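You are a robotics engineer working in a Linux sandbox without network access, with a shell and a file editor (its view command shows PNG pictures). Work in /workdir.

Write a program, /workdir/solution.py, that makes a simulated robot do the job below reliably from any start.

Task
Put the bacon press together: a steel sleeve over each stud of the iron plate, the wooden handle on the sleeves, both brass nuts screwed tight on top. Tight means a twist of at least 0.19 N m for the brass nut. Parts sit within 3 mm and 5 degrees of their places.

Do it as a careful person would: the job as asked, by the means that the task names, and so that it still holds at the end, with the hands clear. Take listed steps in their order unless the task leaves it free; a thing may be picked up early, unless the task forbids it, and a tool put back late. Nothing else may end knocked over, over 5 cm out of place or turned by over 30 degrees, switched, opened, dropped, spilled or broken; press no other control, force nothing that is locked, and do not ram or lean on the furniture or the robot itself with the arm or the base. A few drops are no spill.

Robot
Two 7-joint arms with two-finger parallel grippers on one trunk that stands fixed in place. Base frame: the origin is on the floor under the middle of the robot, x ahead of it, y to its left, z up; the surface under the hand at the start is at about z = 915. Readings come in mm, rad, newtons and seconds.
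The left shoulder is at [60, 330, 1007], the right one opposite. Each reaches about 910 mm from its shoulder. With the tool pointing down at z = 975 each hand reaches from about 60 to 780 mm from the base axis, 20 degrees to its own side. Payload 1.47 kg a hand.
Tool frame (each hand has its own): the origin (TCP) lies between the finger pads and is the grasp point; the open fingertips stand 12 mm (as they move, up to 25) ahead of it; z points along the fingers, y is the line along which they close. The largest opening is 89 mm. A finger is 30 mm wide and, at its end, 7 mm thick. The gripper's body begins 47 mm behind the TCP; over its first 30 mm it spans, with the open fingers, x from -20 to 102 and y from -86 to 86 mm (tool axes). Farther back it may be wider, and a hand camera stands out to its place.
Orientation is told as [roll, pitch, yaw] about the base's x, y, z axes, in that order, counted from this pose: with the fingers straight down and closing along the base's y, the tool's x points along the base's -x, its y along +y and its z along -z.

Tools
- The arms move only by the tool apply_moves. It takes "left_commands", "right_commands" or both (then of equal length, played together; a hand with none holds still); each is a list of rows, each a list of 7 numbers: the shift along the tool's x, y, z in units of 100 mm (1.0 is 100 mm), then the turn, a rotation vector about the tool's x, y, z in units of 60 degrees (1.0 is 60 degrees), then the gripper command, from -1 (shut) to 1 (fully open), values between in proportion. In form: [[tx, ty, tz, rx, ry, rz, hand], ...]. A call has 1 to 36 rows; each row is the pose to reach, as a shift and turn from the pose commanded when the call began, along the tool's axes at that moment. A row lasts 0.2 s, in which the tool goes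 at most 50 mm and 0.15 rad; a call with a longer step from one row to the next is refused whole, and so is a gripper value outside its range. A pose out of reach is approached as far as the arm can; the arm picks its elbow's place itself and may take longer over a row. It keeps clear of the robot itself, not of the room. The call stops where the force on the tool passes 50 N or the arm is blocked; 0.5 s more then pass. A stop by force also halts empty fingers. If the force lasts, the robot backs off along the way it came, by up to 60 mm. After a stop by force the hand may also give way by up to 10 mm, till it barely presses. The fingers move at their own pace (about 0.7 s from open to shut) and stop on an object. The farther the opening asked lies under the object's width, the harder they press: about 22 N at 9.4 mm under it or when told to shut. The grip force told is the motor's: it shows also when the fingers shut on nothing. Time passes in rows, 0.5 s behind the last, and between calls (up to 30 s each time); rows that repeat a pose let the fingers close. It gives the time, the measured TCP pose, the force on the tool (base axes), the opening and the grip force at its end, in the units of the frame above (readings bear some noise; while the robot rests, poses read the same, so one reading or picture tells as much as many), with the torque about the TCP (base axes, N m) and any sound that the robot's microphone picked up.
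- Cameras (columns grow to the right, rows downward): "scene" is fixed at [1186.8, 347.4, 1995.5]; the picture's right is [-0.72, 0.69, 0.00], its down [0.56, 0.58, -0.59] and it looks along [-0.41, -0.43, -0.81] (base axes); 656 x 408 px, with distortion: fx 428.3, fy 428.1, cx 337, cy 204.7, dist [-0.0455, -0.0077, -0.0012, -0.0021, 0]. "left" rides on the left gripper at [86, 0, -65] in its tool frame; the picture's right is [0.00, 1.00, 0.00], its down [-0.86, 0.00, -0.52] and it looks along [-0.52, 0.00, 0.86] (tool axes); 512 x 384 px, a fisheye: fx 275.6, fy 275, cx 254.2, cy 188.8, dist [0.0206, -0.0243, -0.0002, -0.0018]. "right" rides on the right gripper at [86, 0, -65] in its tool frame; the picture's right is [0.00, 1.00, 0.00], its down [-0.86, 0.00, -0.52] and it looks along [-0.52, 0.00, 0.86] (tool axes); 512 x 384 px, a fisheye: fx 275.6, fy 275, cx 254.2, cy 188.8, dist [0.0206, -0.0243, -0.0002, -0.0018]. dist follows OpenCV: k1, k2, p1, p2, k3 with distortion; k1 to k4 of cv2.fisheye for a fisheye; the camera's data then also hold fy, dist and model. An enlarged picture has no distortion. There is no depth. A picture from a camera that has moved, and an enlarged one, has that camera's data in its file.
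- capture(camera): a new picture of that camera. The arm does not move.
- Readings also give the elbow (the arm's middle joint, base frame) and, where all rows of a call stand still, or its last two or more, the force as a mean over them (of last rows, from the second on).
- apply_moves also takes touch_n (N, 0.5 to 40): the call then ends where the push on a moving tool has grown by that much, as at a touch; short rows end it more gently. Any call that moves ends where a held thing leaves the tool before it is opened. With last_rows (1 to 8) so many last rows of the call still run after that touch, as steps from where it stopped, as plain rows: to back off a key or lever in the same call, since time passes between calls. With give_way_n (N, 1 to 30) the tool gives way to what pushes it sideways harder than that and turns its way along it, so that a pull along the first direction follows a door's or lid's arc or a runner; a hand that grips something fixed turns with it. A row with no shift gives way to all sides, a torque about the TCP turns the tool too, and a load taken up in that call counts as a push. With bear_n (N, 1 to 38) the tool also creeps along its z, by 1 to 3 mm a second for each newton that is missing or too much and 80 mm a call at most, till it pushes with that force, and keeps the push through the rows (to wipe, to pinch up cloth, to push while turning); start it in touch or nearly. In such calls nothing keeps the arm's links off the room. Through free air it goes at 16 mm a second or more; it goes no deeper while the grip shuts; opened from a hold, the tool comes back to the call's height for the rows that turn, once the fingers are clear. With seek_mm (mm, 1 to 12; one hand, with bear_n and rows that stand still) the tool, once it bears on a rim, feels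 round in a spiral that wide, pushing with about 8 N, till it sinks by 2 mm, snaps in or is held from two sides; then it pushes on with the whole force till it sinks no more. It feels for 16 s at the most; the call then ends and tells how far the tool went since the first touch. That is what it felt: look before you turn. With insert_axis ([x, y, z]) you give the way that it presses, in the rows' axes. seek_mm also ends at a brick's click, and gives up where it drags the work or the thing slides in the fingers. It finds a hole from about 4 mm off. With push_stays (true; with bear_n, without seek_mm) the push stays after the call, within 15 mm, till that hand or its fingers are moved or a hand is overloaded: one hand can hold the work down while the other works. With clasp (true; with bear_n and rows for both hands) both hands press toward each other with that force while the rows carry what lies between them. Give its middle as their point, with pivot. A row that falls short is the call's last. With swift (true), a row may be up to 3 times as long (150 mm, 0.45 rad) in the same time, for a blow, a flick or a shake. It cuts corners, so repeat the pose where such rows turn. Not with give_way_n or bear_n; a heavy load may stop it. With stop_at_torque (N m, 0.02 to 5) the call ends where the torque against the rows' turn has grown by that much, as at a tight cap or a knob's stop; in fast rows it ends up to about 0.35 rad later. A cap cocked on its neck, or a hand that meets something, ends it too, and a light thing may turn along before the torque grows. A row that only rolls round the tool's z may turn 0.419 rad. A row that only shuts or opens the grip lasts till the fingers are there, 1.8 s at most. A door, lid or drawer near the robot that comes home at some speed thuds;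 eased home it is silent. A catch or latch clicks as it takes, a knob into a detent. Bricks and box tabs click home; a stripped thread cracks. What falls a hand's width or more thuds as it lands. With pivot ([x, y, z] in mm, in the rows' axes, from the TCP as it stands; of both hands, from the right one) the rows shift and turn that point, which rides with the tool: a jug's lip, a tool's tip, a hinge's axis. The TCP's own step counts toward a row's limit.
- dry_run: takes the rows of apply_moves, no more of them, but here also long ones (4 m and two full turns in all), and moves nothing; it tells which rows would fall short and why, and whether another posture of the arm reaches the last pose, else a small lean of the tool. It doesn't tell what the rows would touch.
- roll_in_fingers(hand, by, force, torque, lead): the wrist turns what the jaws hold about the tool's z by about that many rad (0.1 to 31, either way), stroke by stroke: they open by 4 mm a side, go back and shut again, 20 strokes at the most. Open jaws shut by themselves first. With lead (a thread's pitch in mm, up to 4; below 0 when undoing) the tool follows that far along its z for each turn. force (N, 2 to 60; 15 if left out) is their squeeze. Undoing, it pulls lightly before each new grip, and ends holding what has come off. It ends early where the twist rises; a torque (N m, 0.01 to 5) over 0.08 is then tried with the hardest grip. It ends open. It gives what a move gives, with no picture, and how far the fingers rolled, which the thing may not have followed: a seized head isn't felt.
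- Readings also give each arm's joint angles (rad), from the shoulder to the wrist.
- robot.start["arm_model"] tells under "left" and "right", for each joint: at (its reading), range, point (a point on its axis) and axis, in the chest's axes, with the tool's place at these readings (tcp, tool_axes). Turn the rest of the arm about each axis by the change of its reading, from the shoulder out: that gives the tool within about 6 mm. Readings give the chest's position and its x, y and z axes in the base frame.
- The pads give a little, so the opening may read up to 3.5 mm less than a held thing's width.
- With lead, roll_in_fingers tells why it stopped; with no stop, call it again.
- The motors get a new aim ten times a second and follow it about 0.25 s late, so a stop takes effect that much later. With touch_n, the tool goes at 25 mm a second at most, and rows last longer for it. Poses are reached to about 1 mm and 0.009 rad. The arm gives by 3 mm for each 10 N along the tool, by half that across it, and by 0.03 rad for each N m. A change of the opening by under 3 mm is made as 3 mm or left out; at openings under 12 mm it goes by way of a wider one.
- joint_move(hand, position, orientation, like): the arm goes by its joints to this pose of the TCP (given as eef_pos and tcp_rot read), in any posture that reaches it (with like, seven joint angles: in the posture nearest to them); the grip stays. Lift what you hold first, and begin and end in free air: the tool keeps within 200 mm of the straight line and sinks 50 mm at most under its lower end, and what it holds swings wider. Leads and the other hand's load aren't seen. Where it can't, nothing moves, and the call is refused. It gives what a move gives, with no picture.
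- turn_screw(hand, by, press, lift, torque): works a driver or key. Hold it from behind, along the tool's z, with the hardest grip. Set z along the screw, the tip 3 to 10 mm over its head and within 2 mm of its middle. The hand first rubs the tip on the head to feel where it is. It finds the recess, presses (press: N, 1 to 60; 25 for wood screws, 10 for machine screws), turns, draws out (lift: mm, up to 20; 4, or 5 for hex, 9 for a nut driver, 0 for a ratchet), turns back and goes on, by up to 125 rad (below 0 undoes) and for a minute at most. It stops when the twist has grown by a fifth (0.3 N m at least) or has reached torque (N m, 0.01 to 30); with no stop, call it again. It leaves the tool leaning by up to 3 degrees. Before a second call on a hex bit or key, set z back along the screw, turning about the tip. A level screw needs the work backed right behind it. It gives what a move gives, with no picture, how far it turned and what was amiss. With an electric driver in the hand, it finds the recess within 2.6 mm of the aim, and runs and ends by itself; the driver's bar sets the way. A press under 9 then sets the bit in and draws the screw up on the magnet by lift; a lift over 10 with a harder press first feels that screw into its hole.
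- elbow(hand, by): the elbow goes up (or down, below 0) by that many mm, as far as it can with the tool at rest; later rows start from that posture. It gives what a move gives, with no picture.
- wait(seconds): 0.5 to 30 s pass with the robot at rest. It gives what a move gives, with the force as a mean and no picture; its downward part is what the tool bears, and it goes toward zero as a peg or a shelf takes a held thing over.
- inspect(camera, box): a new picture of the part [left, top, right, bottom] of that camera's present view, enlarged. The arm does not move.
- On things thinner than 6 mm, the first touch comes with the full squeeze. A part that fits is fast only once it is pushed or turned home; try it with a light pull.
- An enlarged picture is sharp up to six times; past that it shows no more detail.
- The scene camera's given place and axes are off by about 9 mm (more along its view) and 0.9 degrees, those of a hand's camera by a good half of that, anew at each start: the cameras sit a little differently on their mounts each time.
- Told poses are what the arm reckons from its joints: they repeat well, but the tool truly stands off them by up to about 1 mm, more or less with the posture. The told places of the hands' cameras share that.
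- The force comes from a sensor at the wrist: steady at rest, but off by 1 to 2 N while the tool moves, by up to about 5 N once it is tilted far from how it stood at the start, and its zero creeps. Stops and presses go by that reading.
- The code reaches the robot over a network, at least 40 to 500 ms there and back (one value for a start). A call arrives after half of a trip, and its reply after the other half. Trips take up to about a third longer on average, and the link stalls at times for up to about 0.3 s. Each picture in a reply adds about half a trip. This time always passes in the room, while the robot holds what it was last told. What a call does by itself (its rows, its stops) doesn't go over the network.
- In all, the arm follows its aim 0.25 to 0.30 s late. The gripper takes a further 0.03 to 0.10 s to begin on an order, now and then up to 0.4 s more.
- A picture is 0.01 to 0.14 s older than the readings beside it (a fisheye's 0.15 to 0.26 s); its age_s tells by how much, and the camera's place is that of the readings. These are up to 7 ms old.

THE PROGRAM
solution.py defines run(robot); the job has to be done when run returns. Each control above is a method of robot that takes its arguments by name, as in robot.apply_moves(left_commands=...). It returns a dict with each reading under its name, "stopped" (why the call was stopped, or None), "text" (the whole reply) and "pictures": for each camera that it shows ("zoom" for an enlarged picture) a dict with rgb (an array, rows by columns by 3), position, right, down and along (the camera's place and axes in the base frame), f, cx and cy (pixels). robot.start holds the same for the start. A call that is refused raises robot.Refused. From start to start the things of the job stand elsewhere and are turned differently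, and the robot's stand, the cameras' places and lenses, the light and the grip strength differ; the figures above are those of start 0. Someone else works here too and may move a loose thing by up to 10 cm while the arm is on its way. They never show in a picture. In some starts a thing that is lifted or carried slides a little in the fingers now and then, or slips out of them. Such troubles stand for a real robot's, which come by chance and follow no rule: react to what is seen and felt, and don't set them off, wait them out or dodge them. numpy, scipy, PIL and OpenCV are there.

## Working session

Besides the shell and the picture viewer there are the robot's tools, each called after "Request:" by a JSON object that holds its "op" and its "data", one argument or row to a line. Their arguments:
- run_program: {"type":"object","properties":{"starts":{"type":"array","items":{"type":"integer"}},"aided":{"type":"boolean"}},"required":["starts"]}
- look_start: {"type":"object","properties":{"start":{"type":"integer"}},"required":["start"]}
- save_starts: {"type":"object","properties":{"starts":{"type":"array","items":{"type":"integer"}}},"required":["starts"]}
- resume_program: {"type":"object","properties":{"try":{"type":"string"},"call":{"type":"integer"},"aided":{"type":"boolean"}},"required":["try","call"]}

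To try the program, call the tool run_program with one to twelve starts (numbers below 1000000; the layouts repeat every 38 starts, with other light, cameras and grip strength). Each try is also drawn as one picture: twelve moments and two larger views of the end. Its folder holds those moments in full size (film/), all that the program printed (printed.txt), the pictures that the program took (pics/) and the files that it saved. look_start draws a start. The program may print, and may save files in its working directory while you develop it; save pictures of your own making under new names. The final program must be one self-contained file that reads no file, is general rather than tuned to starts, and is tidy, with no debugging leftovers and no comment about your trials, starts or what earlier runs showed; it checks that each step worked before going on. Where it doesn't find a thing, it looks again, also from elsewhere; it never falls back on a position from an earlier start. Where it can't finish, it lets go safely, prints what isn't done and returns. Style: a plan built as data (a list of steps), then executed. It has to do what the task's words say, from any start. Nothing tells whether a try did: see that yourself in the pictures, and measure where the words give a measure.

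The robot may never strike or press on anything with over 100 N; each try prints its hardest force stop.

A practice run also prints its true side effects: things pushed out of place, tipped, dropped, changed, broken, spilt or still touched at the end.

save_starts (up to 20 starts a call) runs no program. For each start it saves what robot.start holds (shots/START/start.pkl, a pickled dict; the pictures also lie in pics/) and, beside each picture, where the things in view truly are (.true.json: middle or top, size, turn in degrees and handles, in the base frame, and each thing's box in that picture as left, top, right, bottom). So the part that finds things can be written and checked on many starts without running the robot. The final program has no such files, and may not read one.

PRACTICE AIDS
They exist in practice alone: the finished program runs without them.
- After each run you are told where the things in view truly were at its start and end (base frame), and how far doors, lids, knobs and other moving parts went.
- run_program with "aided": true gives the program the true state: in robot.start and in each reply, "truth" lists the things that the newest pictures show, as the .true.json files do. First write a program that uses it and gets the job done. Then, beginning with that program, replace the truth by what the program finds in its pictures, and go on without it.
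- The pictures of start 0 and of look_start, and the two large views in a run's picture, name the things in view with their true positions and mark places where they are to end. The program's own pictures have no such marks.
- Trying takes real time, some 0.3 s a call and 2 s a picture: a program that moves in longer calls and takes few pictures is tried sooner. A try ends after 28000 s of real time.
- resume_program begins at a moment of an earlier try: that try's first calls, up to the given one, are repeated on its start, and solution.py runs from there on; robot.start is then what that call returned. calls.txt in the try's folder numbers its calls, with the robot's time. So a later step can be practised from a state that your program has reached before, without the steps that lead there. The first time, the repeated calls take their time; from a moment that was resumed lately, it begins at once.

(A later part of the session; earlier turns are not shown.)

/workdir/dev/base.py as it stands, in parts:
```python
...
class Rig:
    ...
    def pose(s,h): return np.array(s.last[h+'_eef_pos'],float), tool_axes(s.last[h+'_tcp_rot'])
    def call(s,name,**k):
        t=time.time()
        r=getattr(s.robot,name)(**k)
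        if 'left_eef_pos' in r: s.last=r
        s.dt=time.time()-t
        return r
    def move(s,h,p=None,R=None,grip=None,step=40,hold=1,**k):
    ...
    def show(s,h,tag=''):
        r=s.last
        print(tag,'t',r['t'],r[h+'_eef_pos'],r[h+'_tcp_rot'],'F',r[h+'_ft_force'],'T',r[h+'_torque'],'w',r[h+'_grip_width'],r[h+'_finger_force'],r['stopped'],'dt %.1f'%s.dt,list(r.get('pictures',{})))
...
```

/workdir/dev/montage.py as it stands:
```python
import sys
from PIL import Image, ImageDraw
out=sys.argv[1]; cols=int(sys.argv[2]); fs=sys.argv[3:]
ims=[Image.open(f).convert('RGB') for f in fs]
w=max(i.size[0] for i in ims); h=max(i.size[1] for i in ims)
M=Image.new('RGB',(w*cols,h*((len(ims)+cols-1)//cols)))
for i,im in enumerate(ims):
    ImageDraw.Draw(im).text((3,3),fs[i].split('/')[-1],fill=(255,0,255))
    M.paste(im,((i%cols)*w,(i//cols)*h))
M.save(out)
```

Request:
{"op": "run_program", "data": {
  "starts": [10,13],
  "aided": true
}}

```text
start 10: the program ran to its end; ended at 146 s after 66 calls; force stops 0; side effects: press nut is still touched; picture: runs/008_start10/film.png
truly, at the start (base frame, mm): cast iron press plate middle [474.0, -17.0, 954.0], turned -91.0 degrees; steel sleeve middle [524.0, 128.0, 933.0], turned -34.0 degrees; steel sleeve middle [338.0, 166.0, 933.0], turned 135.0 degrees; wooden press handle middle [456.0, 164.0, 924.0], turned -93.0 degrees; brass nut middle [700.0, -170.0, 922.0], turned -58.0 degrees; brass nut middle [394.0, -240.0, 922.0], turned -79.0 degrees
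truly, at the end (base frame, mm): cast iron press plate middle [474.0, -18.0, 954.0], turned -92.0 degrees; steel sleeve middle [474.0, -62.0, 944.0], turned -48.0 degrees; steel sleeve middle [476.0, 27.0, 944.0], turned 133.0 degrees; wooden press handle middle [474.0, -18.0, 971.0], turned -92.0 degrees; brass nut middle [473.0, -63.0, 993.0], turned -66.0 degrees; brass nut middle [394.0, -240.0, 922.0], turned -79.0 degrees; serving platter middle [730.0, 90.0, 929.0], turned -90.0 degrees
truly, parts that move: cutlery drawer slides from 0 (shut) to 480 (open) mm: 0 at the start, 0 to 0 on the way, 0 at the end
9 None dt 2.8 []
lift t 92.5 [455.8, 164.2, 1049.7] [-0.004, -0.002, 1.522] F [0.4, 0.1, -0.6] T [-0.01, 0.06, 0.0] w 28.0 27.7 None dt 3.2 []
fine t 95.7 [473.8, -16.9, 1024.3] [0.0, 0.002, 1.553] F [0.2, 0.1, -0.4] T [-0.02, 0.04, 0.0] w 28.0 28.0 None dt 1.8 []
touch t 98.2 [473.6, -17.0, 1019.5] [0.0, 0.0, 1.553] F [0.2, -0.3, 0.3] T [0.04, 0.02, -0.01] w 28.0 27.6 stopped in row 7 (left hand): the force on the tool changed by as much as was asked; the commanded pose now lies on the row's line, as far along as the tool got dt 2.5 []
seek t 103.0 [475.1, -16.2, 989.0] [0.0, 0.0, 1.55] F [0.2, 0.5, 0.7] T [-0.02, -0.01, 0.0] w 28.0 27.9 stopped in row 3 (left hand): it sank and bears again, or is held from two sides; the commanded pose is now the measured one dt 8.0 []
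   > ["left joints allow a turn about the tool's z of: [2.269, -4.014]", 'the left tool went since the first touch: [1.7, 0.8, -30.3]', 'stopped in row 3 (left hand): it sank and bears again, or is held from two sides; the commanded pose is now the measured one']
down t 104.6 [475.1, -16.2, 989.0] [0.0, 0.0, 1.55] F [0.3, 0.2, 0.4] T [-0.04, 0.03, -0.01] w 28.0 27.8 stopped in row 4 (left hand): the force on the tool changed by as much as was asked; the commanded pose now lies on the row's line, as far along as the tool got dt 2.5 []
open t 106.3 [475.1, -16.3, 989.0] [0.0, 0.0, 1.55] F [0.1, 0.0, 0.0] T [-0.01, 0.01, 0.0] w 50.0 0.1 None dt 2.1 []
fine t 117.4 [700.7, -169.5, 942.3] [0.0, -0.004, -0.351] F [-0.2, -0.2, -0.4] T [0.03, -0.04, 0.0] w 44.4 0.1 None dt 0.8 []
grip t 119.3 [700.6, -169.5, 942.1] [0.0, -0.004, -0.351] F [-0.1, -0.2, -0.3] T [0.02, -0.02, 0.0] w 25.5 28.4 None dt 2.7 []
lift t 122.1 [698.6, -170.4, 1049.1] [0.002, -0.005, -0.351] F [0.0, -0.3, -0.4] T [0.04, 0.01, -0.01] w 25.5 27.8 None dt 3.9 []
fine t 125.6 [473.6, -60.4, 1024.2] [-0.002, 0.0, -0.353] F [-0.2, -0.3, -0.2] T [0.06, -0.02, 0.0] w 25.5 27.8 None dt 2.2 []
touch t 128.4 [474.5, -61.1, 1016.6] [-0.002, 0.0, -0.353] F [0.8, 0.3, -0.8] T [-0.03, -0.04, 0.0] w 25.5 28.6 stopped in row 10 (right hand): the force on the tool changed by as much as was asked; the commanded pose now lies on the row's line, as far along as the tool got dt 4.5 []
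seek t 146.1 [473.1, -62.5, 1010.3] [0.007, 0.0, -0.372] F [5.2, 2.6, 4.9] T [-0.01, -0.12, -0.01] w 25.2 28.1 None dt 46.5 []
   > ["right joints allow a turn about the tool's z of: [5.236, -0.698]", 'the right tool went since the first touch: [-1.0, -1.5, -2.4]']

start 13: the program ran to its end; ended at 134 s after 60 calls; force stops 0; side effects: none; picture: runs/008_start13/film.png
truly, at the start (base frame, mm): cast iron press plate middle [527.0, -44.0, 954.0], turned -88.0 degrees; steel sleeve middle [491.0, 266.0, 933.0], turned 167.0 degrees; steel sleeve middle [623.0, 64.0, 933.0], turned -61.0 degrees; wooden press handle middle [495.0, 129.0, 924.0], turned -99.0 degrees; brass nut middle [568.0, 101.0, 922.0], turned -169.0 degrees; brass nut middle [627.0, -201.0, 922.0], turned -57.0 degrees
truly, at the end (base frame, mm): cast iron press plate middle [529.0, -44.0, 954.0], turned -89.0 degrees; steel sleeve middle [597.0, 121.0, 923.0], turned 77.0 degrees; steel sleeve middle [527.0, 1.0, 944.0], turned -47.0 degrees; wooden press handle middle [528.0, -45.0, 994.0], turned -88.0 degrees; brass nut middle [495.0, 131.0, 922.0], turned -171.0 degrees; brass nut middle [627.0, -201.0, 922.0], turned -57.0 degrees; serving platter middle [780.0, 90.0, 929.0], turned -90.0 degrees
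truly, parts that move: cutlery drawer slides from 0 (shut) to 480 (open) mm: 0 at the start, 0 to 0 on the way, 0 at the end
 (left hand): the force on the tool changed by as much as was asked; the commanded pose now lies on the row's line, as far along as the tool got dt 2.4 []
open t 88.3 [526.1, 0.8, 966.0] [0.005, -0.004, 0.351] F [0.0, 0.1, -0.1] T [-0.01, 0.01, 0.0] w 35.9 0.1 None dt 1.5 []
fine t 98.9 [494.7, 129.0, 942.5] [-0.002, 0.002, 1.416] F [-0.2, 0.5, 0.4] T [-0.08, -0.02, 0.0] w 50.0 0.0 None dt 0.8 []
grip t 100.7 [494.8, 129.0, 942.5] [-0.002, 0.0, 1.407] F [-0.6, 0.6, -0.1] T [-0.07, -0.07, 0.0] w 28.1 27.8 None dt 2.5 []
lift t 103.5 [495.0, 128.7, 1049.8] [-0.002, 0.0, 1.407] F [0.1, 0.1, -0.6] T [-0.02, 0.02, 0.0] w 28.1 28.0 None dt 3.1 []
fine t 106.8 [526.7, -43.2, 1024.2] [-0.003, 0.002, 1.606] F [-0.3, 0.4, -0.9] T [-0.05, -0.04, 0.0] w 28.1 28.1 None dt 1.7 []
touch t 109.6 [527.0, -44.0, 1019.9] [-0.003, 0.0, 1.606] F [0.2, 0.3, 0.4] T [0.01, 0.02, 0.0] w 28.1 27.6 stopped in row 9 (left hand): the force on the tool changed by as much as was asked; the commanded pose now lies on the row's line, as far along as the tool got dt 3.2 []
seek t 114.5 [527.1, -46.0, 1011.7] [-0.026, -0.096, 1.613] F [1.0, -1.5, 0.5] T [0.13, -0.02, -0.02] w 28.1 28.1 stopped in row 3 (left hand): it sank and bears again, or is held from two sides; the commanded pose is now the measured one dt 7.6 []
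   > ["left joints allow a turn about the tool's z of: [2.269, -4.363]", 'the left tool went since the first touch: [0.2, -2.0, -7.8]', 'stopped in row 3 (left hand): it sank and bears again, or is held from two sides; the commanded pose is now the measured one']
down t 116.2 [527.3, -46.0, 1011.6] [-0.026, -0.096, 1.614] F [0.5, -0.5, 0.8] T [0.09, -0.02, -0.01] w 28.1 28.2 stopped in row 4 (left hand): the force on the tool changed by as much as was asked; the commanded pose now lies on the row's line, as far along as the tool got dt 2.1 []
open t 118.0 [527.3, -46.0, 1011.7] [-0.026, -0.096, 1.614] F [-0.1, -0.2, 0.4] T [0.02, -0.01, 0.0] w 50.0 0.0 None dt 1.6 []
fine t 128.6 [567.7, 100.4, 938.7] [-0.012, 0.0, 0.344] F [0.8, 0.9, 4.3] T [0.03, -0.04, 0.01] w 46.4 1.4 None dt 1.2 []
grip t 130.9 [566.8, 99.6, 939.2] [-0.004, 0.002, 0.342] F [-0.8, 0.2, 5.5] T [0.01, -0.02, -0.02] w 0.0 21.4 None dt 2.2 []
lift t 133.6 [568.0, 101.4, 1047.8] [-0.004, 0.003, 0.342] F [0.0, 0.0, -0.1] T [0.01, 0.0, 0.0] w 0.0 21.7 None dt 2.7 []
DROPPED {'name': 'steel sleeve', 'centre': [597.0, 121.0, 923.0], 'size': [18.0, 18.0, 36.0], 'yaw': 77.0, 'tilt': 90, 'foot_top_z': [912.0, 935.0]}
```

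```bash
cd /workdir; for s in 10 13; do echo == $s; cut -c1-215 runs/008_start$s/printed.txt | grep -v '^fine' | head -24; done; python3 dev/montage.py /tmp/a.png 4 runs/008_start10/pics/0[0-9][1-9]*.png runs/008_start10/pics/0[1-9]0*.png
```

```text
== 10
grip t 11.1 [523.4, 127.5, 955.7] [0.003, -0.005, 0.342] F [0.0, 0.0, -0.2] T [-0.01, 0.01, -0.01] w 17.5 28.1 None dt 3.3 []
lift t 13.6 [524.1, 128.7, 1050.6] [0.003, -0.005, 0.342] F [0.1, -0.1, -0.5] T [0.01, 0.02, 0.0] w 17.5 27.6 None dt 3.9 []
touch t 19.6 [473.0, -61.2, 1032.4] [-0.002, 0.003, 0.358] F [-0.1, -0.2, 0.2] T [-0.05, 0.08, -0.01] w 17.5 27.8 stopped in row 11 (left hand): the force on the tool changed by as much as was asked; the commanded p
seek t 42.9 [475.5, -61.1, 966.2] [-0.007, 0.0, 0.342] F [-4.0, 1.7, 7.1] T [0.08, 0.12, 0.01] w 16.8 28.4 None dt 53.3 []
   > ["left joints allow a turn about the tool's z of: [1.047, -5.585]", 'the left tool went since the first touch: [3.1, 0.6, -0.9]']
down t 44.6 [475.4, -60.8, 966.2] [-0.007, 0.002, 0.353] F [-1.0, 0.0, 0.0] T [0.01, 0.07, 0.0] w 16.4 27.9 stopped in row 4 (left hand): the force on the tool changed by as much as was asked; the commanded pose now
open t 46.3 [475.9, -61.7, 966.0] [-0.007, 0.0, 0.351] F [0.1, 0.2, -0.3] T [-0.04, 0.01, 0.0] w 36.0 0.0 None dt 2.4 []
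grip t 57.8 [338.5, 166.0, 955.6] [-0.004, 0.003, 0.35] F [0.0, -0.2, 0.1] T [0.02, 0.0, 0.0] w 16.8 27.9 None dt 2.9 []
lift t 60.2 [337.5, 165.1, 1050.3] [-0.004, 0.005, 0.35] F [0.1, 0.3, -0.5] T [-0.05, 0.01, 0.0] w 16.8 27.4 None dt 5.0 []
touch t 66.5 [474.8, 27.0, 1033.1] [0.005, -0.002, 0.352] F [0.2, 0.0, 0.3] T [0.0, 0.03, 0.0] w 16.8 27.8 stopped in row 11 (left hand): the force on the tool changed by as much as was asked; the commanded pose now
seek t 74.4 [476.7, 28.6, 966.8] [0.004, -0.002, 0.35] F [0.2, 0.3, 0.5] T [-0.06, 0.02, 0.0] w 16.8 28.0 stopped in row 3 (left hand): it sank and bears again, or is held from two sides; the commanded pose is now t
   > ["left joints allow a turn about the tool's z of: [0.873, -5.236]", 'the left tool went since the first touch: [1.5, 2.0, -66.2]', 'stopped in row 3 (left hand): it sank and bears again, or is held from two sid
down t 75.9 [477.0, 28.4, 966.8] [0.004, -0.002, 0.35] F [-0.2, 0.4, 0.7] T [-0.02, 0.01, 0.01] w 16.8 27.8 stopped in row 3 (left hand): the force on the tool changed by as much as was asked; the commanded pose now
open t 77.6 [477.0, 28.4, 966.8] [0.004, 0.0, 0.35] F [0.1, 0.1, 0.0] T [-0.01, 0.02, 0.01] w 36.0 0.0 None dt 1.6 []
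grip t 89.8 [456.3, 164.3, 942.1] [0.0, -0.002, 1.522] F [0.3, 0.1, 0.0] T [-0.06, 0.03, 0.01] w 28.0 27.9 None dt 2.8 []
lift t 92.5 [455.8, 164.2, 1049.7] [-0.004, -0.002, 1.522] F [0.4, 0.1, -0.6] T [-0.01, 0.06, 0.0] w 28.0 27.7 None dt 3.2 []
touch t 98.2 [473.6, -17.0, 1019.5] [0.0, 0.0, 1.553] F [0.2, -0.3, 0.3] T [0.04, 0.02, -0.01] w 28.0 27.6 stopped in row 7 (left hand): the force on the tool changed by as much as was asked; the commanded pose now 
seek t 103.0 [475.1, -16.2, 989.0] [0.0, 0.0, 1.55] F [0.2, 0.5, 0.7] T [-0.02, -0.01, 0.0] w 28.0 27.9 stopped in row 3 (left hand): it sank and bears again, or is held from two sides; the commanded pose is now the
   > ["left joints allow a turn about the tool's z of: [2.269, -4.014]", 'the left tool went since the first touch: [1.7, 0.8, -30.3]', 'stopped in row 3 (left hand): it sank and bears again, or is held from two sid
down t 104.6 [475.1, -16.2, 989.0] [0.0, 0.0, 1.55] F [0.3, 0.2, 0.4] T [-0.04, 0.03, -0.01] w 28.0 27.8 stopped in row 4 (left hand): the force on the tool changed by as much as was asked; the commanded pose now li
open t 106.3 [475.1, -16.3, 989.0] [0.0, 0.0, 1.55] F [0.1, 0.0, 0.0] T [-0.01, 0.01, 0.0] w 50.0 0.1 None dt 2.1 []
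grip t 119.3 [700.6, -169.5, 942.1] [0.0, -0.004, -0.351] F [-0.1, -0.2, -0.3] T [0.02, -0.02, 0.0] w 25.5 28.4 None dt 2.7 []
lift t 122.1 [698.6, -170.4, 1049.1] [0.002, -0.005, -0.351] F [0.0, -0.3, -0.4] T [0.04, 0.01, -0.01] w 25.5 27.8 None dt 3.9 []
touch t 128.4 [474.5, -61.1, 1016.6] [-0.002, 0.0, -0.353] F [0.8, 0.3, -0.8] T [-0.03, -0.04, 0.0] w 25.5 28.6 stopped in row 10 (right hand): the force on the tool changed by as much as was asked; the commanded po
== 13
grip t 10.7 [491.5, 265.9, 956.2] [-0.003, 0.0, 0.349] F [0.0, 0.2, 0.4] T [-0.04, -0.01, 0.0] w 17.6 28.1 None dt 2.0 []
lift t 13.2 [491.0, 266.1, 1049.6] [-0.003, 0.0, 0.349] F [-0.2, 0.2, -0.6] T [-0.03, -0.03, 0.0] w 17.6 28.2 None dt 3.6 []
touch t 21.7 [528.8, -87.4, 1023.7] [0.003, -0.002, 0.351] F [-0.2, 0.2, 0.2] T [-0.03, -0.03, 0.01] w 0.0 20.9 None dt 4.1 []
seek t 39.4 [526.5, -86.6, 1016.4] [-0.005, -0.007, 0.351] F [0.1, -0.4, 7.8] T [-0.05, -0.03, 0.0] w 0.0 21.1 None dt 30.8 []
   > ["left joints allow a turn about the tool's z of: [0.873, -5.585]", 'the left tool went since the first touch: [-1.9, 1.0, 0.0]']
down t 41.0 [526.3, -86.7, 1016.5] [-0.003, -0.006, 0.349] F [0.2, -0.3, 0.6] T [0.04, 0.0, 0.0] w 0.0 20.3 stopped in row 4 (left hand): the force on the tool changed by as much as was asked; the commanded pose now
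open t 42.9 [525.3, -86.4, 1016.2] [0.005, -0.002, 0.349] F [-0.1, -0.2, 0.2] T [0.04, -0.01, 0.0] w 35.9 0.0 None dt 2.1 []
grip t 55.2 [623.3, 63.9, 955.3] [0.002, 0.002, 0.342] F [0.0, 0.1, 0.1] T [-0.01, -0.01, 0.0] w 17.6 27.7 None dt 3.4 []
lift t 57.7 [622.3, 64.2, 1050.5] [0.0, 0.0, 0.342] F [0.1, 0.3, -0.4] T [-0.04, 0.02, 0.0] w 17.6 27.6 None dt 4.6 []
touch t 63.4 [525.9, 0.8, 1031.0] [-0.002, 0.0, 0.351] F [-0.2, 0.5, 0.5] T [0.03, -0.06, 0.0] w 16.7 28.3 stopped in row 11 (left hand): the force on the tool changed by as much as was asked; the commanded pose now
seek t 85.0 [528.4, 0.9, 966.0] [-0.003, -0.009, 0.333] F [3.7, 1.8, 6.4] T [-0.06, 0.0, 0.01] w 16.7 27.8 None dt 51.7 []
   > ["left joints allow a turn about the tool's z of: [0.698, -5.76]", 'the left tool went since the first touch: [1.7, -0.4, -0.5]']
down t 86.6 [527.6, 1.0, 966.0] [-0.002, -0.011, 0.351] F [4.0, 1.1, -0.4] T [-0.02, 0.0, -0.01] w 16.7 27.6 stopped in row 4 (left hand): the force on the tool changed by as much as was asked; the commanded pose no
open t 88.3 [526.1, 0.8, 966.0] [0.005, -0.004, 0.351] F [0.0, 0.1, -0.1] T [-0.01, 0.01, 0.0] w 35.9 0.1 None dt 1.5 []
grip t 100.7 [494.8, 129.0, 942.5] [-0.002, 0.0, 1.407] F [-0.6, 0.6, -0.1] T [-0.07, -0.07, 0.0] w 28.1 27.8 None dt 2.5 []
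lift t 103.5 [495.0, 128.7, 1049.8] [-0.002, 0.0, 1.407] F [0.1, 0.1, -0.6] T [-0.02, 0.02, 0.0] w 28.1 28.0 None dt 3.1 []
touch t 109.6 [527.0, -44.0, 1019.9] [-0.003, 0.0, 1.606] F [0.2, 0.3, 0.4] T [0.01, 0.02, 0.0] w 28.1 27.6 stopped in row 9 (left hand): the force on the tool changed by as much as was asked; the commanded pose now
seek t 114.5 [527.1, -46.0, 1011.7] [-0.026, -0.096, 1.613] F [1.0, -1.5, 0.5] T [0.13, -0.02, -0.02] w 28.1 28.1 stopped in row 3 (left hand): it sank and bears again, or is held from two sides; the commanded pose 
   > ["left joints allow a turn about the tool's z of: [2.269, -4.363]", 'the left tool went since the first touch: [0.2, -2.0, -7.8]', 'stopped in row 3 (left hand): it sank and bears again, or is held from two sid
down t 116.2 [527.3, -46.0, 1011.6] [-0.026, -0.096, 1.614] F [0.5, -0.5, 0.8] T [0.09, -0.02, -0.01] w 28.1 28.2 stopped in row 4 (left hand): the force on the tool changed by as much as was asked; the commanded po
open t 118.0 [527.3, -46.0, 1011.7] [-0.026, -0.096, 1.614] F [-0.1, -0.2, 0.4] T [0.02, -0.01, 0.0] w 50.0 0.0 None dt 1.6 []
grip t 130.9 [566.8, 99.6, 939.2] [-0.004, 0.002, 0.342] F [-0.8, 0.2, 5.5] T [0.01, -0.02, -0.02] w 0.0 21.4 None dt 2.2 []
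lift t 133.6 [568.0, 101.4, 1047.8] [-0.004, 0.003, 0.342] F [0.0, 0.0, -0.1] T [0.01, 0.0, 0.0] w 0.0 21.7 None dt 2.7 []
DROPPED {'name': 'steel sleeve', 'centre': [597.0, 121.0, 923.0], 'size': [18.0, 18.0, 36.0], 'yaw': 77.0, 'tilt': 90, 'foot_top_z': [912.0, 935.0]}
```

View /tmp/a.png

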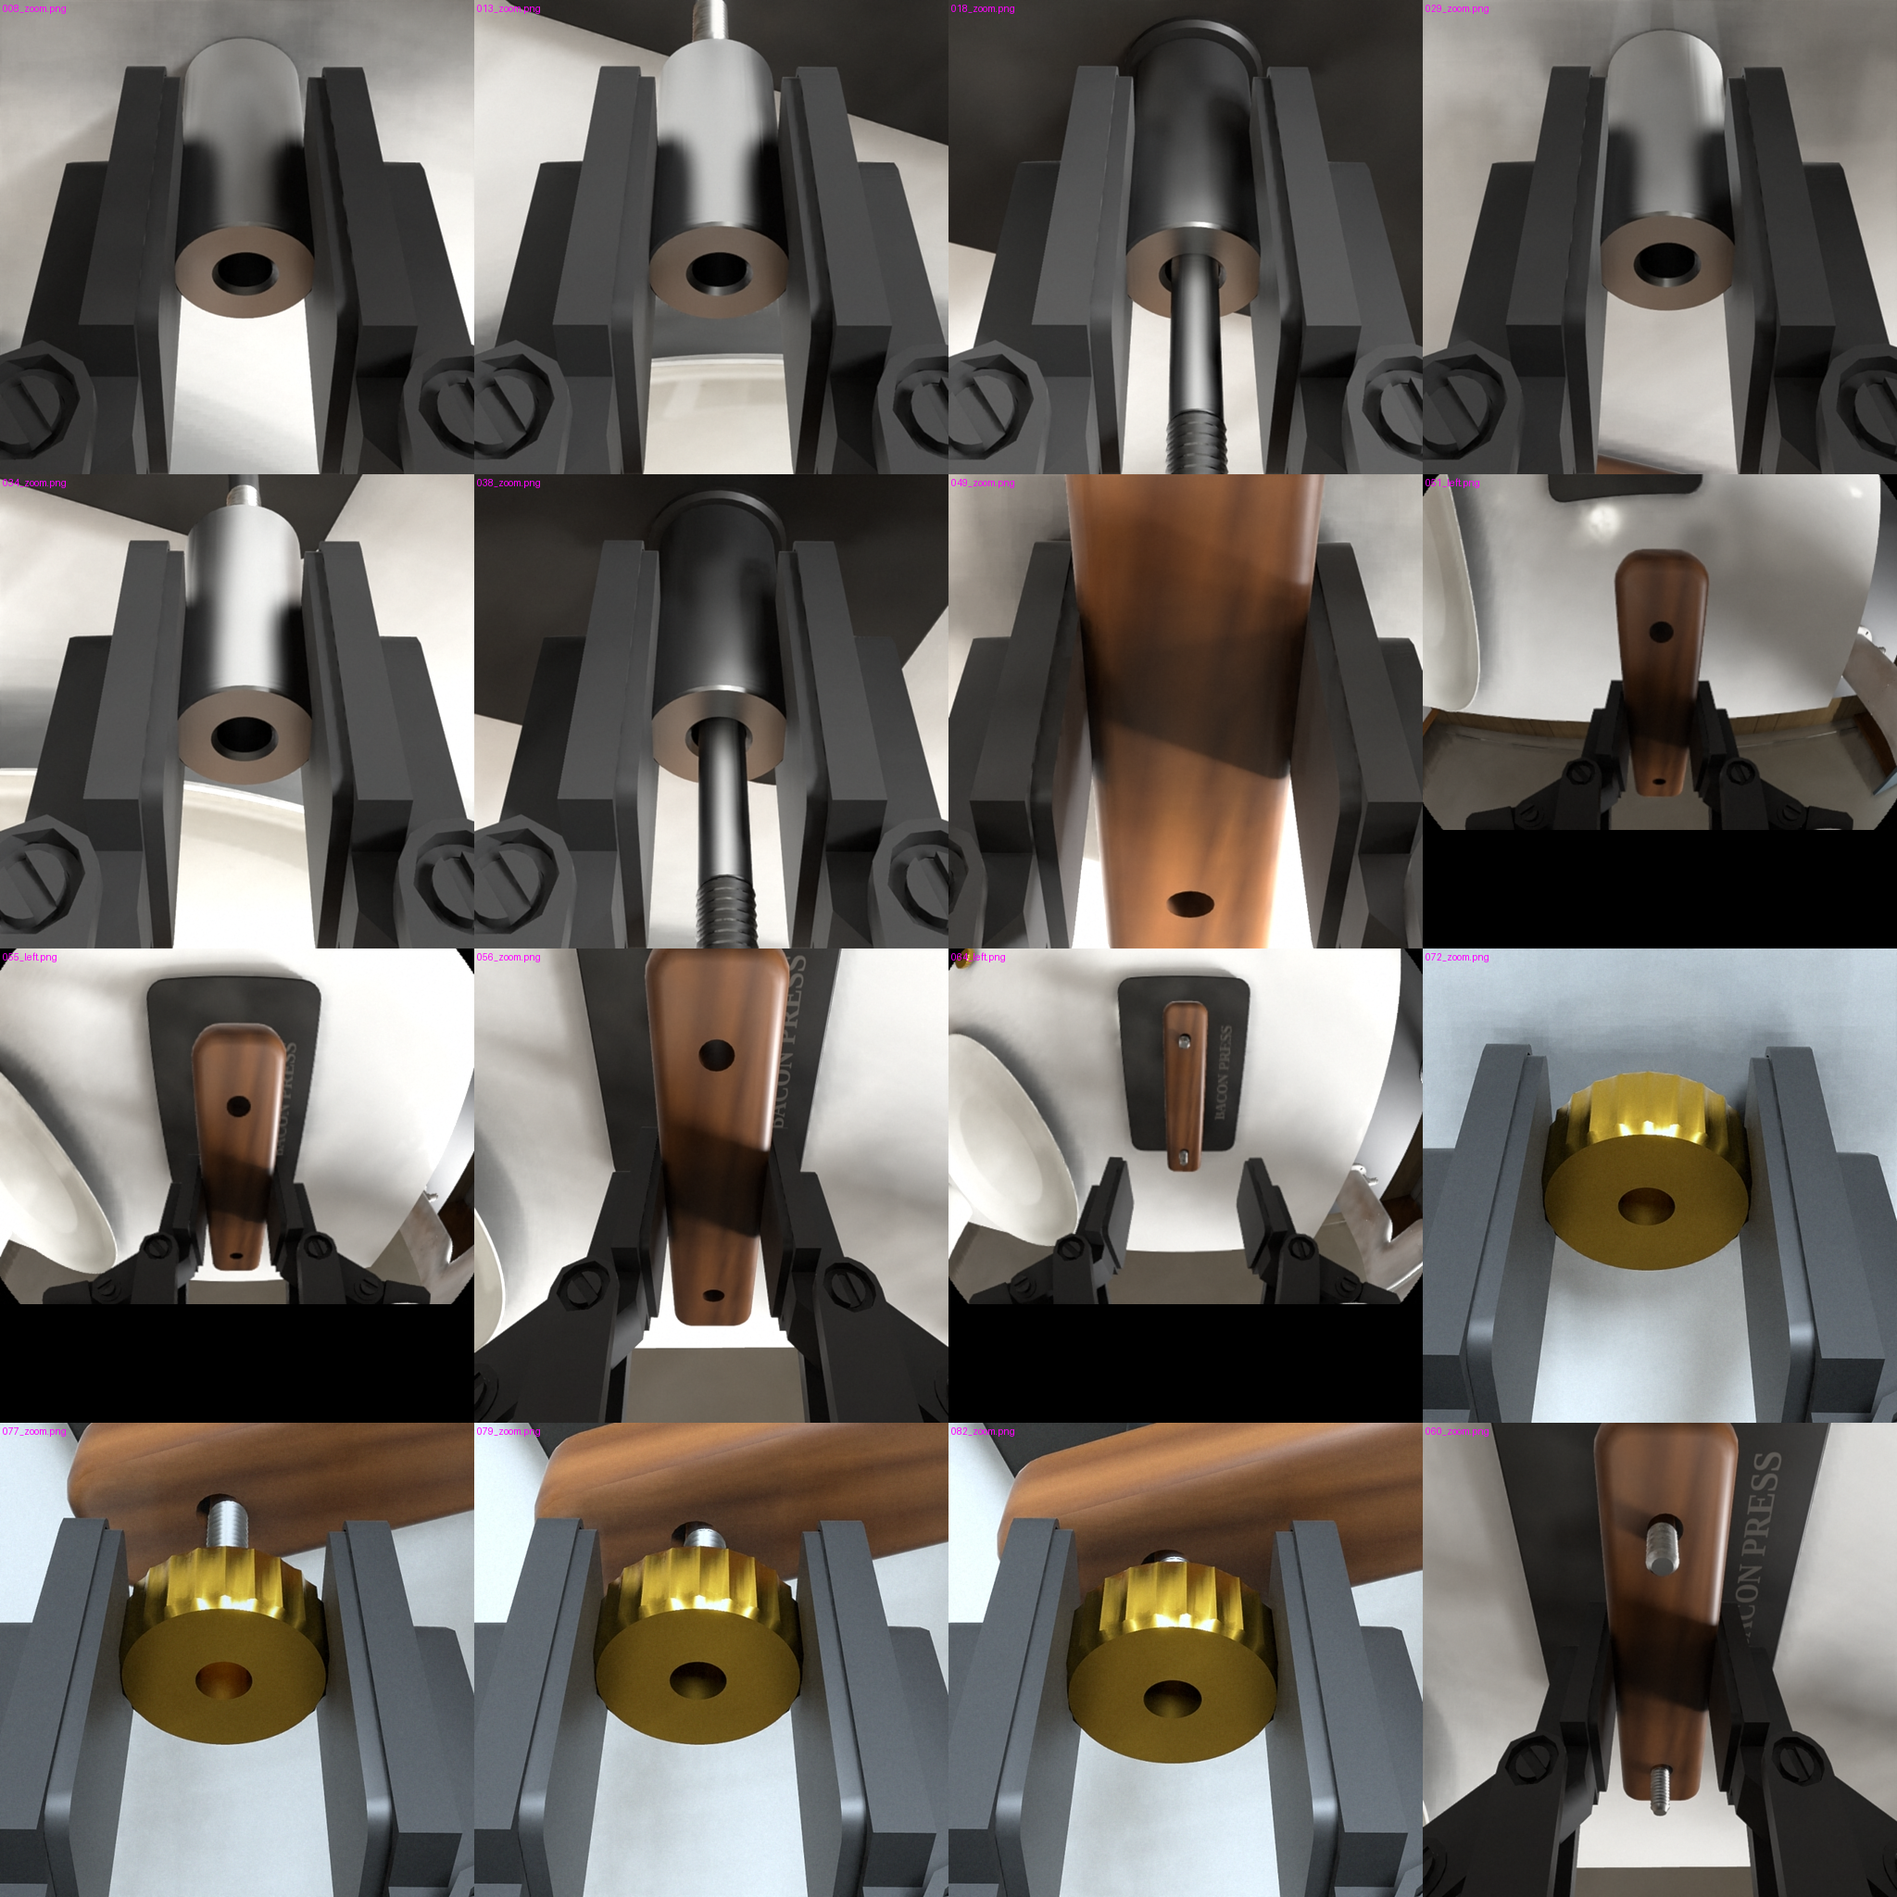

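```bash
cd /workdir && tail -6 runs/008_start10/calls.txt; cat > dev/e5.py <<'EOF'
def run(robot):
    g=Rig(robot); h='right'; g.grip[h]=-1
    def zoom(h,box=[184,200,324,340]):
        r=g.call('inspect',camera=h,box=box); print([(t['name'],t['centre'],t['yaw'],t['tilt']) for t in r['truth'] if 'nut' in t['name'] or 'plate' in t['name']])
    def extra(r): print('   >',[l for l in r['text'].split('\n') if not any(l.startswith(k) for k in ('t:','left_','right_','chest'))],{k:v for k,v in r.items() if not any(k.startswith(q) for q in ('left_','right_','chest','text','truth'))})
    g.show(h) if 0 else None
    p,R=g.pose(h)
    zoom(h)
    g.move(h,p+[0,0,-10],step=1,touch_n=5); g.show(h,'down'); zoom(h)
    for i in range(5):
        r=g.call('roll_in_fingers',hand=h,by=12,lead=1.0,torque=0.25); g.show(h,'roll'); extra(r); zoom(h)
        if r['stopped']: break
EOF
cat dev/base.py dev/e5.py > solution.py
```

```text
61 125.6 s apply_moves
62 125.7 s inspect
63 128.4 s apply_moves
64 128.5 s inspect
65 146.1 s apply_moves
66 146.3 s inspect
```

Request:
{"op": "resume_program", "data": {
  "try": "runs/008_start10",
  "call": 63,
  "aided": true
}}

```text
start 10: the program ran to its end; ended at 286 s after 11 calls; force stops 0; side effects: none; picture: runs/009_start10/film.png
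truly, at the start (base frame, mm): cast iron press plate middle [474.0, -17.0, 954.0], turned -91.0 degrees; steel sleeve middle [524.0, 128.0, 933.0], turned -34.0 degrees; steel sleeve middle [338.0, 166.0, 933.0], turned 135.0 degrees; wooden press handle middle [456.0, 164.0, 924.0], turned -93.0 degrees; brass nut middle [700.0, -170.0, 922.0], turned -58.0 degrees; brass nut middle [394.0, -240.0, 922.0], turned -79.0 degrees
truly, at the end (base frame, mm): cast iron press plate middle [474.0, -17.0, 954.0], turned -92.0 degrees; steel sleeve middle [473.0, -61.0, 944.0], turned -48.0 degrees; steel sleeve middle [475.0, 28.0, 944.0], turned 133.0 degrees; wooden press handle middle [473.0, -17.0, 971.0], turned -92.0 degrees; brass nut middle [472.0, -61.0, 987.0], turned -87.0 degrees; brass nut middle [394.0, -240.0, 922.0], turned -79.0 degrees; serving platter middle [730.0, 90.0, 929.0], turned -90.0 degrees
truly, parts that move: cutlery drawer slides from 0 (shut) to 480 (open) mm: 0 at the start, 0 to 0 on the way, 0 at the end
[('cast iron press plate', [475.0, -16.0, 954.0], -91.0, 0), ('brass nut', [474.0, -61.0, 997.0], -58.0, 0), ('brass nut', [394.0, -240.0, 922.0], -79.0, 0)]
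down t 131.1 [474.2, -60.9, 1013.0] [-0.002, 0.0, -0.353] F [1.1, -0.3, 0.4] T [0.02, 0.02, -0.02] w 25.5 28.0 stopped in row 9 (right hand): the force on the tool changed by as much as was asked; the commanded pose now lies on the row's line, as far along as the tool got dt 6.0 []
[('cast iron press plate', [475.0, -16.0, 954.0], -91.0, 0), ('brass nut', [474.0, -61.0, 993.0], -59.0, 0), ('brass nut', [394.0, -240.0, 922.0], -79.0, 0)]
roll t 171.1 [474.1, -61.6, 1010.9] [-0.005, -0.007, -2.934] F [0.0, 0.1, 0.3] T [-0.01, 0.0, -0.01] w 38.5 0.2 None dt 78.3 []
   > ['fingers rolled: 12.008', 'strokes: 5'] {'stopped': None, 't': 171.1, 'fingers rolled': 12.008, 'strokes': 5, 'pictures': {}}
[('cast iron press plate', [474.0, -17.0, 954.0], -92.0, 0), ('brass nut', [473.0, -62.0, 991.0], -27.0, 0), ('brass nut', [394.0, -240.0, 922.0], -79.0, 0)]
roll t 221.2 [473.5, -61.7, 1008.2] [-0.014, -0.007, -2.372] F [0.2, -0.1, -0.1] T [0.02, 0.03, 0.0] w 38.1 0.1 None dt 89.8 []
   > ['fingers rolled: 12.008', 'strokes: 6'] {'stopped': None, 't': 221.2, 'fingers rolled': 12.008, 'strokes': 6, 'pictures': {}}
[('cast iron press plate', [474.0, -17.0, 954.0], -92.0, 0), ('brass nut', [473.0, -62.0, 990.0], 1.0, 0), ('brass nut', [394.0, -240.0, 922.0], -79.0, 0)]
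roll t 262.1 [472.8, -61.6, 1006.0] [0.01, -0.004, 1.332] F [-0.1, 0.0, -0.4] T [0.01, -0.01, -0.01] w 38.1 0.0 None dt 77.7 []
   > ['fingers rolled: 12.008', 'strokes: 5'] {'stopped': None, 't': 262.1, 'fingers rolled': 12.008, 'strokes': 5, 'pictures': {}}
[('cast iron press plate', [474.0, -16.0, 954.0], -92.0, 0), ('brass nut', [472.0, -61.0, 988.0], 32.0, 0), ('brass nut', [394.0, -240.0, 922.0], -79.0, 0)]
roll t 285.9 [472.5, -61.9, 1005.7] [-0.009, 0.002, -2.897] F [0.2, 0.1, 0.1] T [0.0, 0.04, 0.0] w 38.5 0.0 the twist at the wrist rose to the torque asked for dt 36.5 []
   > ['fingers rolled: 2.059', 'strokes: 3', 'stopped: the twist at the wrist rose to the torque asked for'] {'stopped': 'the twist at the wrist rose to the torque asked for', 't': 285.9, 'fingers rolled': 2.059, 'strokes': 3, 'pictures': {}}
[('cast iron press plate', [474.0, -17.0, 954.0], -92.0, 0), ('brass nut', [472.0, -61.0, 987.0], -87.0, 0), ('brass nut', [394.0, -240.0, 922.0], -79.0, 0)]
```

```bash
cd /workdir; tail -4 runs/009_start10/calls.txt; cat > dev/e6.py <<'EOF'
def run(robot):
    g=Rig(robot); h='right'; g.grip[h]=-1
    def zoom(h,box=[184,200,324,340]):
        r=g.call('inspect',camera=h,box=box); print([(t['name'],t['centre'],t['yaw'],t['tilt']) for t in r['truth'] if 'nut' in t['name'] or 'plate' in t['name']][:2])
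    def extra(r): print('   >',[l for l in r['text'].split('\n') if not any(l.startswith(k) for k in ('t:','left_','right_','chest'))])
    p,R=g.pose(h)
    r=g.move(h,grip=-1,hold=3); g.show(h,'grip'); extra(r); zoom(h)
    for i in range(12):
        r=g.call('apply_moves',right_commands=[[0,0,0,0,0,2/60,-1]]*3); g.show(h,f'turn {i}')
        if i%2: zoom(h)
        if abs(r['right_torque'][2])>0.45: break
EOF
cat dev/base.py dev/e6.py > solution.py
```

```text
71 262.1 s roll_in_fingers
72 262.3 s inspect
73 285.9 s roll_in_fingers
74 286.0 s inspect
```

Request:
{"op": "resume_program", "data": {
  "try": "runs/009_start10",
  "call": 73,
  "aided": true
}}

```text
start 10: the program ran to its end; ended at 305 s after 20 calls; force stops 0; side effects: press nut is still touched; picture: runs/010_start10/film.png
truly, at the start (base frame, mm): cast iron press plate middle [474.0, -17.0, 954.0], turned -91.0 degrees; steel sleeve middle [524.0, 128.0, 933.0], turned -34.0 degrees; steel sleeve middle [338.0, 166.0, 933.0], turned 135.0 degrees; wooden press handle middle [456.0, 164.0, 924.0], turned -93.0 degrees; brass nut middle [700.0, -170.0, 922.0], turned -58.0 degrees; brass nut middle [394.0, -240.0, 922.0], turned -79.0 degrees
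truly, at the end (base frame, mm): cast iron press plate middle [474.0, -17.0, 954.0], turned -92.0 degrees; steel sleeve middle [473.0, -61.0, 944.0], turned -48.0 degrees; steel sleeve middle [475.0, 28.0, 944.0], turned 133.0 degrees; wooden press handle middle [473.0, -17.0, 971.0], turned -92.0 degrees; brass nut middle [472.0, -62.0, 987.0], turned -89.0 degrees; brass nut middle [394.0, -240.0, 922.0], turned -79.0 degrees; serving platter middle [730.0, 90.0, 929.0], turned -90.0 degrees
4, -61.8, 1005.8] [-0.009, 0.002, -2.896] F [0.3, 0.3, 0.2] T [0.11, 0.07, 0.01] w 25.2 28.0 None dt 4.0 []
   > ["right joints allow a turn about the tool's z of: [2.618, -3.316]"]
[('cast iron press plate', [474.0, -17.0, 954.0], -92.0, 0), ('brass nut', [472.0, -62.0, 987.0], -87.0, 0)]
turn 0 t 289.3 [472.5, -61.8, 1005.8] [-0.007, 0.002, -2.924] F [0.6, -0.1, 0.1] T [0.13, 0.06, 0.15] w 25.5 28.0 None dt 5.0 []
turn 1 t 290.6 [472.5, -61.8, 1005.7] [-0.007, 0.002, -2.957] F [0.0, -0.2, -0.2] T [-0.01, -0.01, 0.15] w 25.5 28.1 None dt 4.2 []
[('cast iron press plate', [474.0, -17.0, 954.0], -92.0, 0), ('brass nut', [472.0, -62.0, 987.0], -88.0, 0)]
turn 2 t 292.1 [472.5, -61.8, 1005.7] [-0.007, 0.002, -2.992] F [0.2, 0.1, 0.3] T [-0.14, -0.01, 0.19] w 25.5 27.6 None dt 3.6 []
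turn 3 t 293.4 [472.6, -61.8, 1005.7] [-0.009, -0.004, -3.03] F [0.1, 0.1, 0.0] T [-0.07, 0.0, 0.19] w 25.5 27.4 None dt 3.0 []
[('cast iron press plate', [474.0, -17.0, 954.0], -92.0, 0), ('brass nut', [472.0, -62.0, 987.0], -88.0, 0)]
turn 4 t 294.9 [472.6, -61.8, 1005.7] [-0.007, -0.004, -3.066] F [0.2, 0.1, -0.1] T [0.08, 0.05, 0.12] w 25.9 28.1 None dt 3.5 []
turn 5 t 296.3 [472.6, -61.8, 1005.6] [-0.007, -0.002, -3.098] F [0.3, 0.7, 0.3] T [-0.05, 0.03, 0.2] w 25.9 27.8 None dt 3.5 []
[('cast iron press plate', [474.0, -17.0, 954.0], -92.0, 0), ('brass nut', [472.0, -62.0, 987.0], -89.0, 0)]
turn 6 t 297.8 [472.6, -61.8, 1005.6] [-0.007, -0.002, -3.135] F [0.6, -0.1, -0.1] T [-0.04, 0.04, 0.09] w 25.9 27.8 None dt 2.2 []
turn 7 t 299.2 [472.6, -61.8, 1005.6] [-0.007, -0.001, 3.112] F [0.2, -0.5, 0.0] T [0.07, 0.04, 0.13] w 25.9 27.7 None dt 2.6 []
[('cast iron press plate', [474.0, -17.0, 954.0], -92.0, 0), ('brass nut', [472.0, -62.0, 987.0], -89.0, 0)]
turn 8 t 300.7 [472.5, -61.8, 1005.6] [-0.007, -0.001, 3.079] F [0.1, -0.2, 0.2] T [-0.08, 0.03, 0.12] w 25.5 27.9 None dt 2.6 []
turn 9 t 302.0 [472.5, -61.8, 1005.6] [-0.005, -0.002, 3.039] F [0.3, -0.2, 0.4] T [0.11, 0.05, 0.0] w 25.5 27.9 None dt 2.1 []
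[('cast iron press plate', [474.0, -17.0, 954.0], -92.0, 0), ('brass nut', [472.0, -62.0, 987.0], -89.0, 0)]
turn 10 t 303.5 [472.5, -61.8, 1005.5] [-0.005, -0.001, 3.002] F [0.3, 0.4, 0.2] T [0.04, 0.05, 0.03] w 25.5 28.1 None dt 2.4 []
turn 11 t 304.8 [472.6, -61.8, 1005.5] [-0.005, -0.002, 2.97] F [0.2, -0.1, 0.1] T [-0.08, 0.0, 0.04] w 25.2 28.0 None dt 2.8 []
[('cast iron press plate', [474.0, -17.0, 954.0], -92.0, 0), ('brass nut', [472.0, -62.0, 987.0], -89.0, 0)]
```

```bash
cd /workdir && cat > dev/e7.py <<'EOF'
def run(robot):
    g=Rig(robot); h='right'; g.grip[h]=-1
    def zoom(h,box=[184,200,324,340]):
        r=g.call('inspect',camera=h,box=box); print([(t['name'],t['centre'],t['yaw'],t['tilt']) for t in r['truth'] if 'nut' in t['name'] or 'plate' in t['name']][:2])
    def extra(r): print('   >',[l for l in r['text'].split('\n') if not any(l.startswith(k) for k in ('t:','left_','right_','chest'))])
    for tq,f in [(0.25,15),(0.3,60),(0.35,60),(0.45,60),(0.6,60),(0.9,60)]:
        r=g.call('roll_in_fingers',hand=h,by=1.5,lead=1.0,torque=tq,force=f); g.show(h,f'roll {tq}'); extra(r); zoom(h)
EOF
cat dev/base.py dev/e7.py > solution.py
```

```text
(no output)
```

Request:
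{"op": "resume_program", "data": {
  "try": "runs/009_start10",
  "call": 73,
  "aided": true
}}

```text
start 10: the program ran to its end; ended at 390 s after 12 calls; force stops 0; side effects: none; picture: runs/011_start10/film.png
truly, at the start (base frame, mm): cast iron press plate middle [474.0, -17.0, 954.0], turned -91.0 degrees; steel sleeve middle [524.0, 128.0, 933.0], turned -34.0 degrees; steel sleeve middle [338.0, 166.0, 933.0], turned 135.0 degrees; wooden press handle middle [456.0, 164.0, 924.0], turned -93.0 degrees; brass nut middle [700.0, -170.0, 922.0], turned -58.0 degrees; brass nut middle [394.0, -240.0, 922.0], turned -79.0 degrees
truly, at the end (base frame, mm): cast iron press plate middle [473.0, -17.0, 954.0], turned -93.0 degrees; steel sleeve middle [471.0, -62.0, 944.0], turned -49.0 degrees; steel sleeve middle [475.0, 28.0, 944.0], turned 132.0 degrees; wooden press handle middle [472.0, -18.0, 971.0], turned -93.0 degrees; brass nut middle [470.0, -62.0, 987.0], turned -136.0 degrees; brass nut middle [394.0, -240.0, 922.0], turned -79.0 degrees; serving platter middle [730.0, 90.0, 929.0], turned -90.0 degrees
roll 0.25 t 302.4 [472.6, -61.8, 1005.2] [-0.003, -0.005, 2.408] F [0.0, 0.0, 0.5] T [0.01, 0.0, 0.0] w 38.1 0.0 None dt 38.1 []
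   > ['fingers rolled: 1.484', 'strokes: 2']
[('cast iron press plate', [474.0, -17.0, 954.0], -92.0, 0), ('brass nut', [472.0, -62.0, 987.0], -88.0, 0)]
roll 0.3 t 318.6 [472.7, -61.3, 1004.5] [-0.003, -0.007, 1.953] F [0.0, 0.2, -0.1] T [-0.03, 0.01, -0.01] w 38.1 0.0 None dt 32.1 []
   > ['fingers rolled: 1.501', 'strokes: 2']
[('cast iron press plate', [474.0, -17.0, 954.0], -92.0, 0), ('brass nut', [472.0, -61.0, 987.0], -110.0, 0)]
roll 0.35 t 334.5 [472.7, -61.6, 1004.8] [-0.004, -0.005, 1.508] F [-0.2, 0.1, -0.1] T [-0.01, -0.02, 0.0] w 38.1 0.1 None dt 35.6 []
   > ['fingers rolled: 1.501', 'strokes: 2']
[('cast iron press plate', [474.0, -17.0, 954.0], -92.0, 0), ('brass nut', [472.0, -62.0, 987.0], -111.0, 0)]
roll 0.45 t 358.4 [470.7, -61.3, 1004.6] [-0.005, 0.002, 2.105] F [0.2, 0.0, 0.1] T [0.01, 0.03, 0.0] w 38.1 0.1 None dt 43.8 []
   > ['fingers rolled: 1.501', 'strokes: 2']
[('cast iron press plate', [473.0, -17.0, 954.0], -93.0, 0), ('brass nut', [471.0, -61.0, 987.0], -135.0, 0)]
roll 0.6 t 374.9 [471.2, -61.8, 1004.4] [-0.009, -0.005, 1.66] F [0.0, -0.3, -0.1] T [0.05, 0.0, 0.0] w 38.5 0.0 None dt 26.5 []
   > ['fingers rolled: 1.501', 'strokes: 2']
[('cast iron press plate', [473.0, -17.0, 954.0], -93.0, 0), ('brass nut', [471.0, -62.0, 987.0], -135.0, 0)]
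roll 0.9 t 389.9 [470.6, -62.4, 1004.5] [0.0, -0.005, 1.202] F [-0.1, -0.4, 0.2] T [0.07, 0.0, 0.0] w 38.5 0.0 None dt 19.9 []
   > ['fingers rolled: 1.501', 'strokes: 2']
[('cast iron press plate', [473.0, -17.0, 954.0], -93.0, 0), ('brass nut', [470.0, -62.0, 987.0], -136.0, 0)]
```

```bash
cd /workdir && cat > dev/e8.py <<'EOF'
def run(robot):
    g=Rig(robot); h='right'; g.grip[h]=-1
    def zoom(h,box=[184,200,324,340]):
        r=g.call('inspect',camera=h,box=box); print([(t['name'][:5],t['centre'],t['yaw']) for t in r['truth'] if 'nut' in t['name'] or 'plate' in t['name']][:2])
    def short(tag): r=g.last; print(tag,'yaw %.1f'%np.degrees(r[h+'_tcp_rot'][2]),'z',r[h+'_eef_pos'][2],'Fz',r[h+'_ft_force'][2],'Tz',r[h+'_torque'][2],'w',r[h+'_grip_width'],(r['stopped'] or '')[:70],end=' ')
    r=g.move(h,grip=-1,hold=3); short('grip'); zoom(h)
    for i in range(16):
        r=g.call('apply_moves',right_commands=[[0,0,0,0,0,k*3/60,-1] for k in (1,2,3,4)]); short(f'turn {i}'); zoom(h)
    for tq in (0.15,0.2,0.25,0.3,0.35,0.4,0.5):
        r=g.call('apply_moves',right_commands=[[0,0,0,0,0,k*2/60,-1] for k in range(1,13)],stop_at_torque=tq); short(f'stop {tq}'); zoom(h)
EOF
cat dev/base.py dev/e8.py > solution.py
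```

```text
(no output)
```

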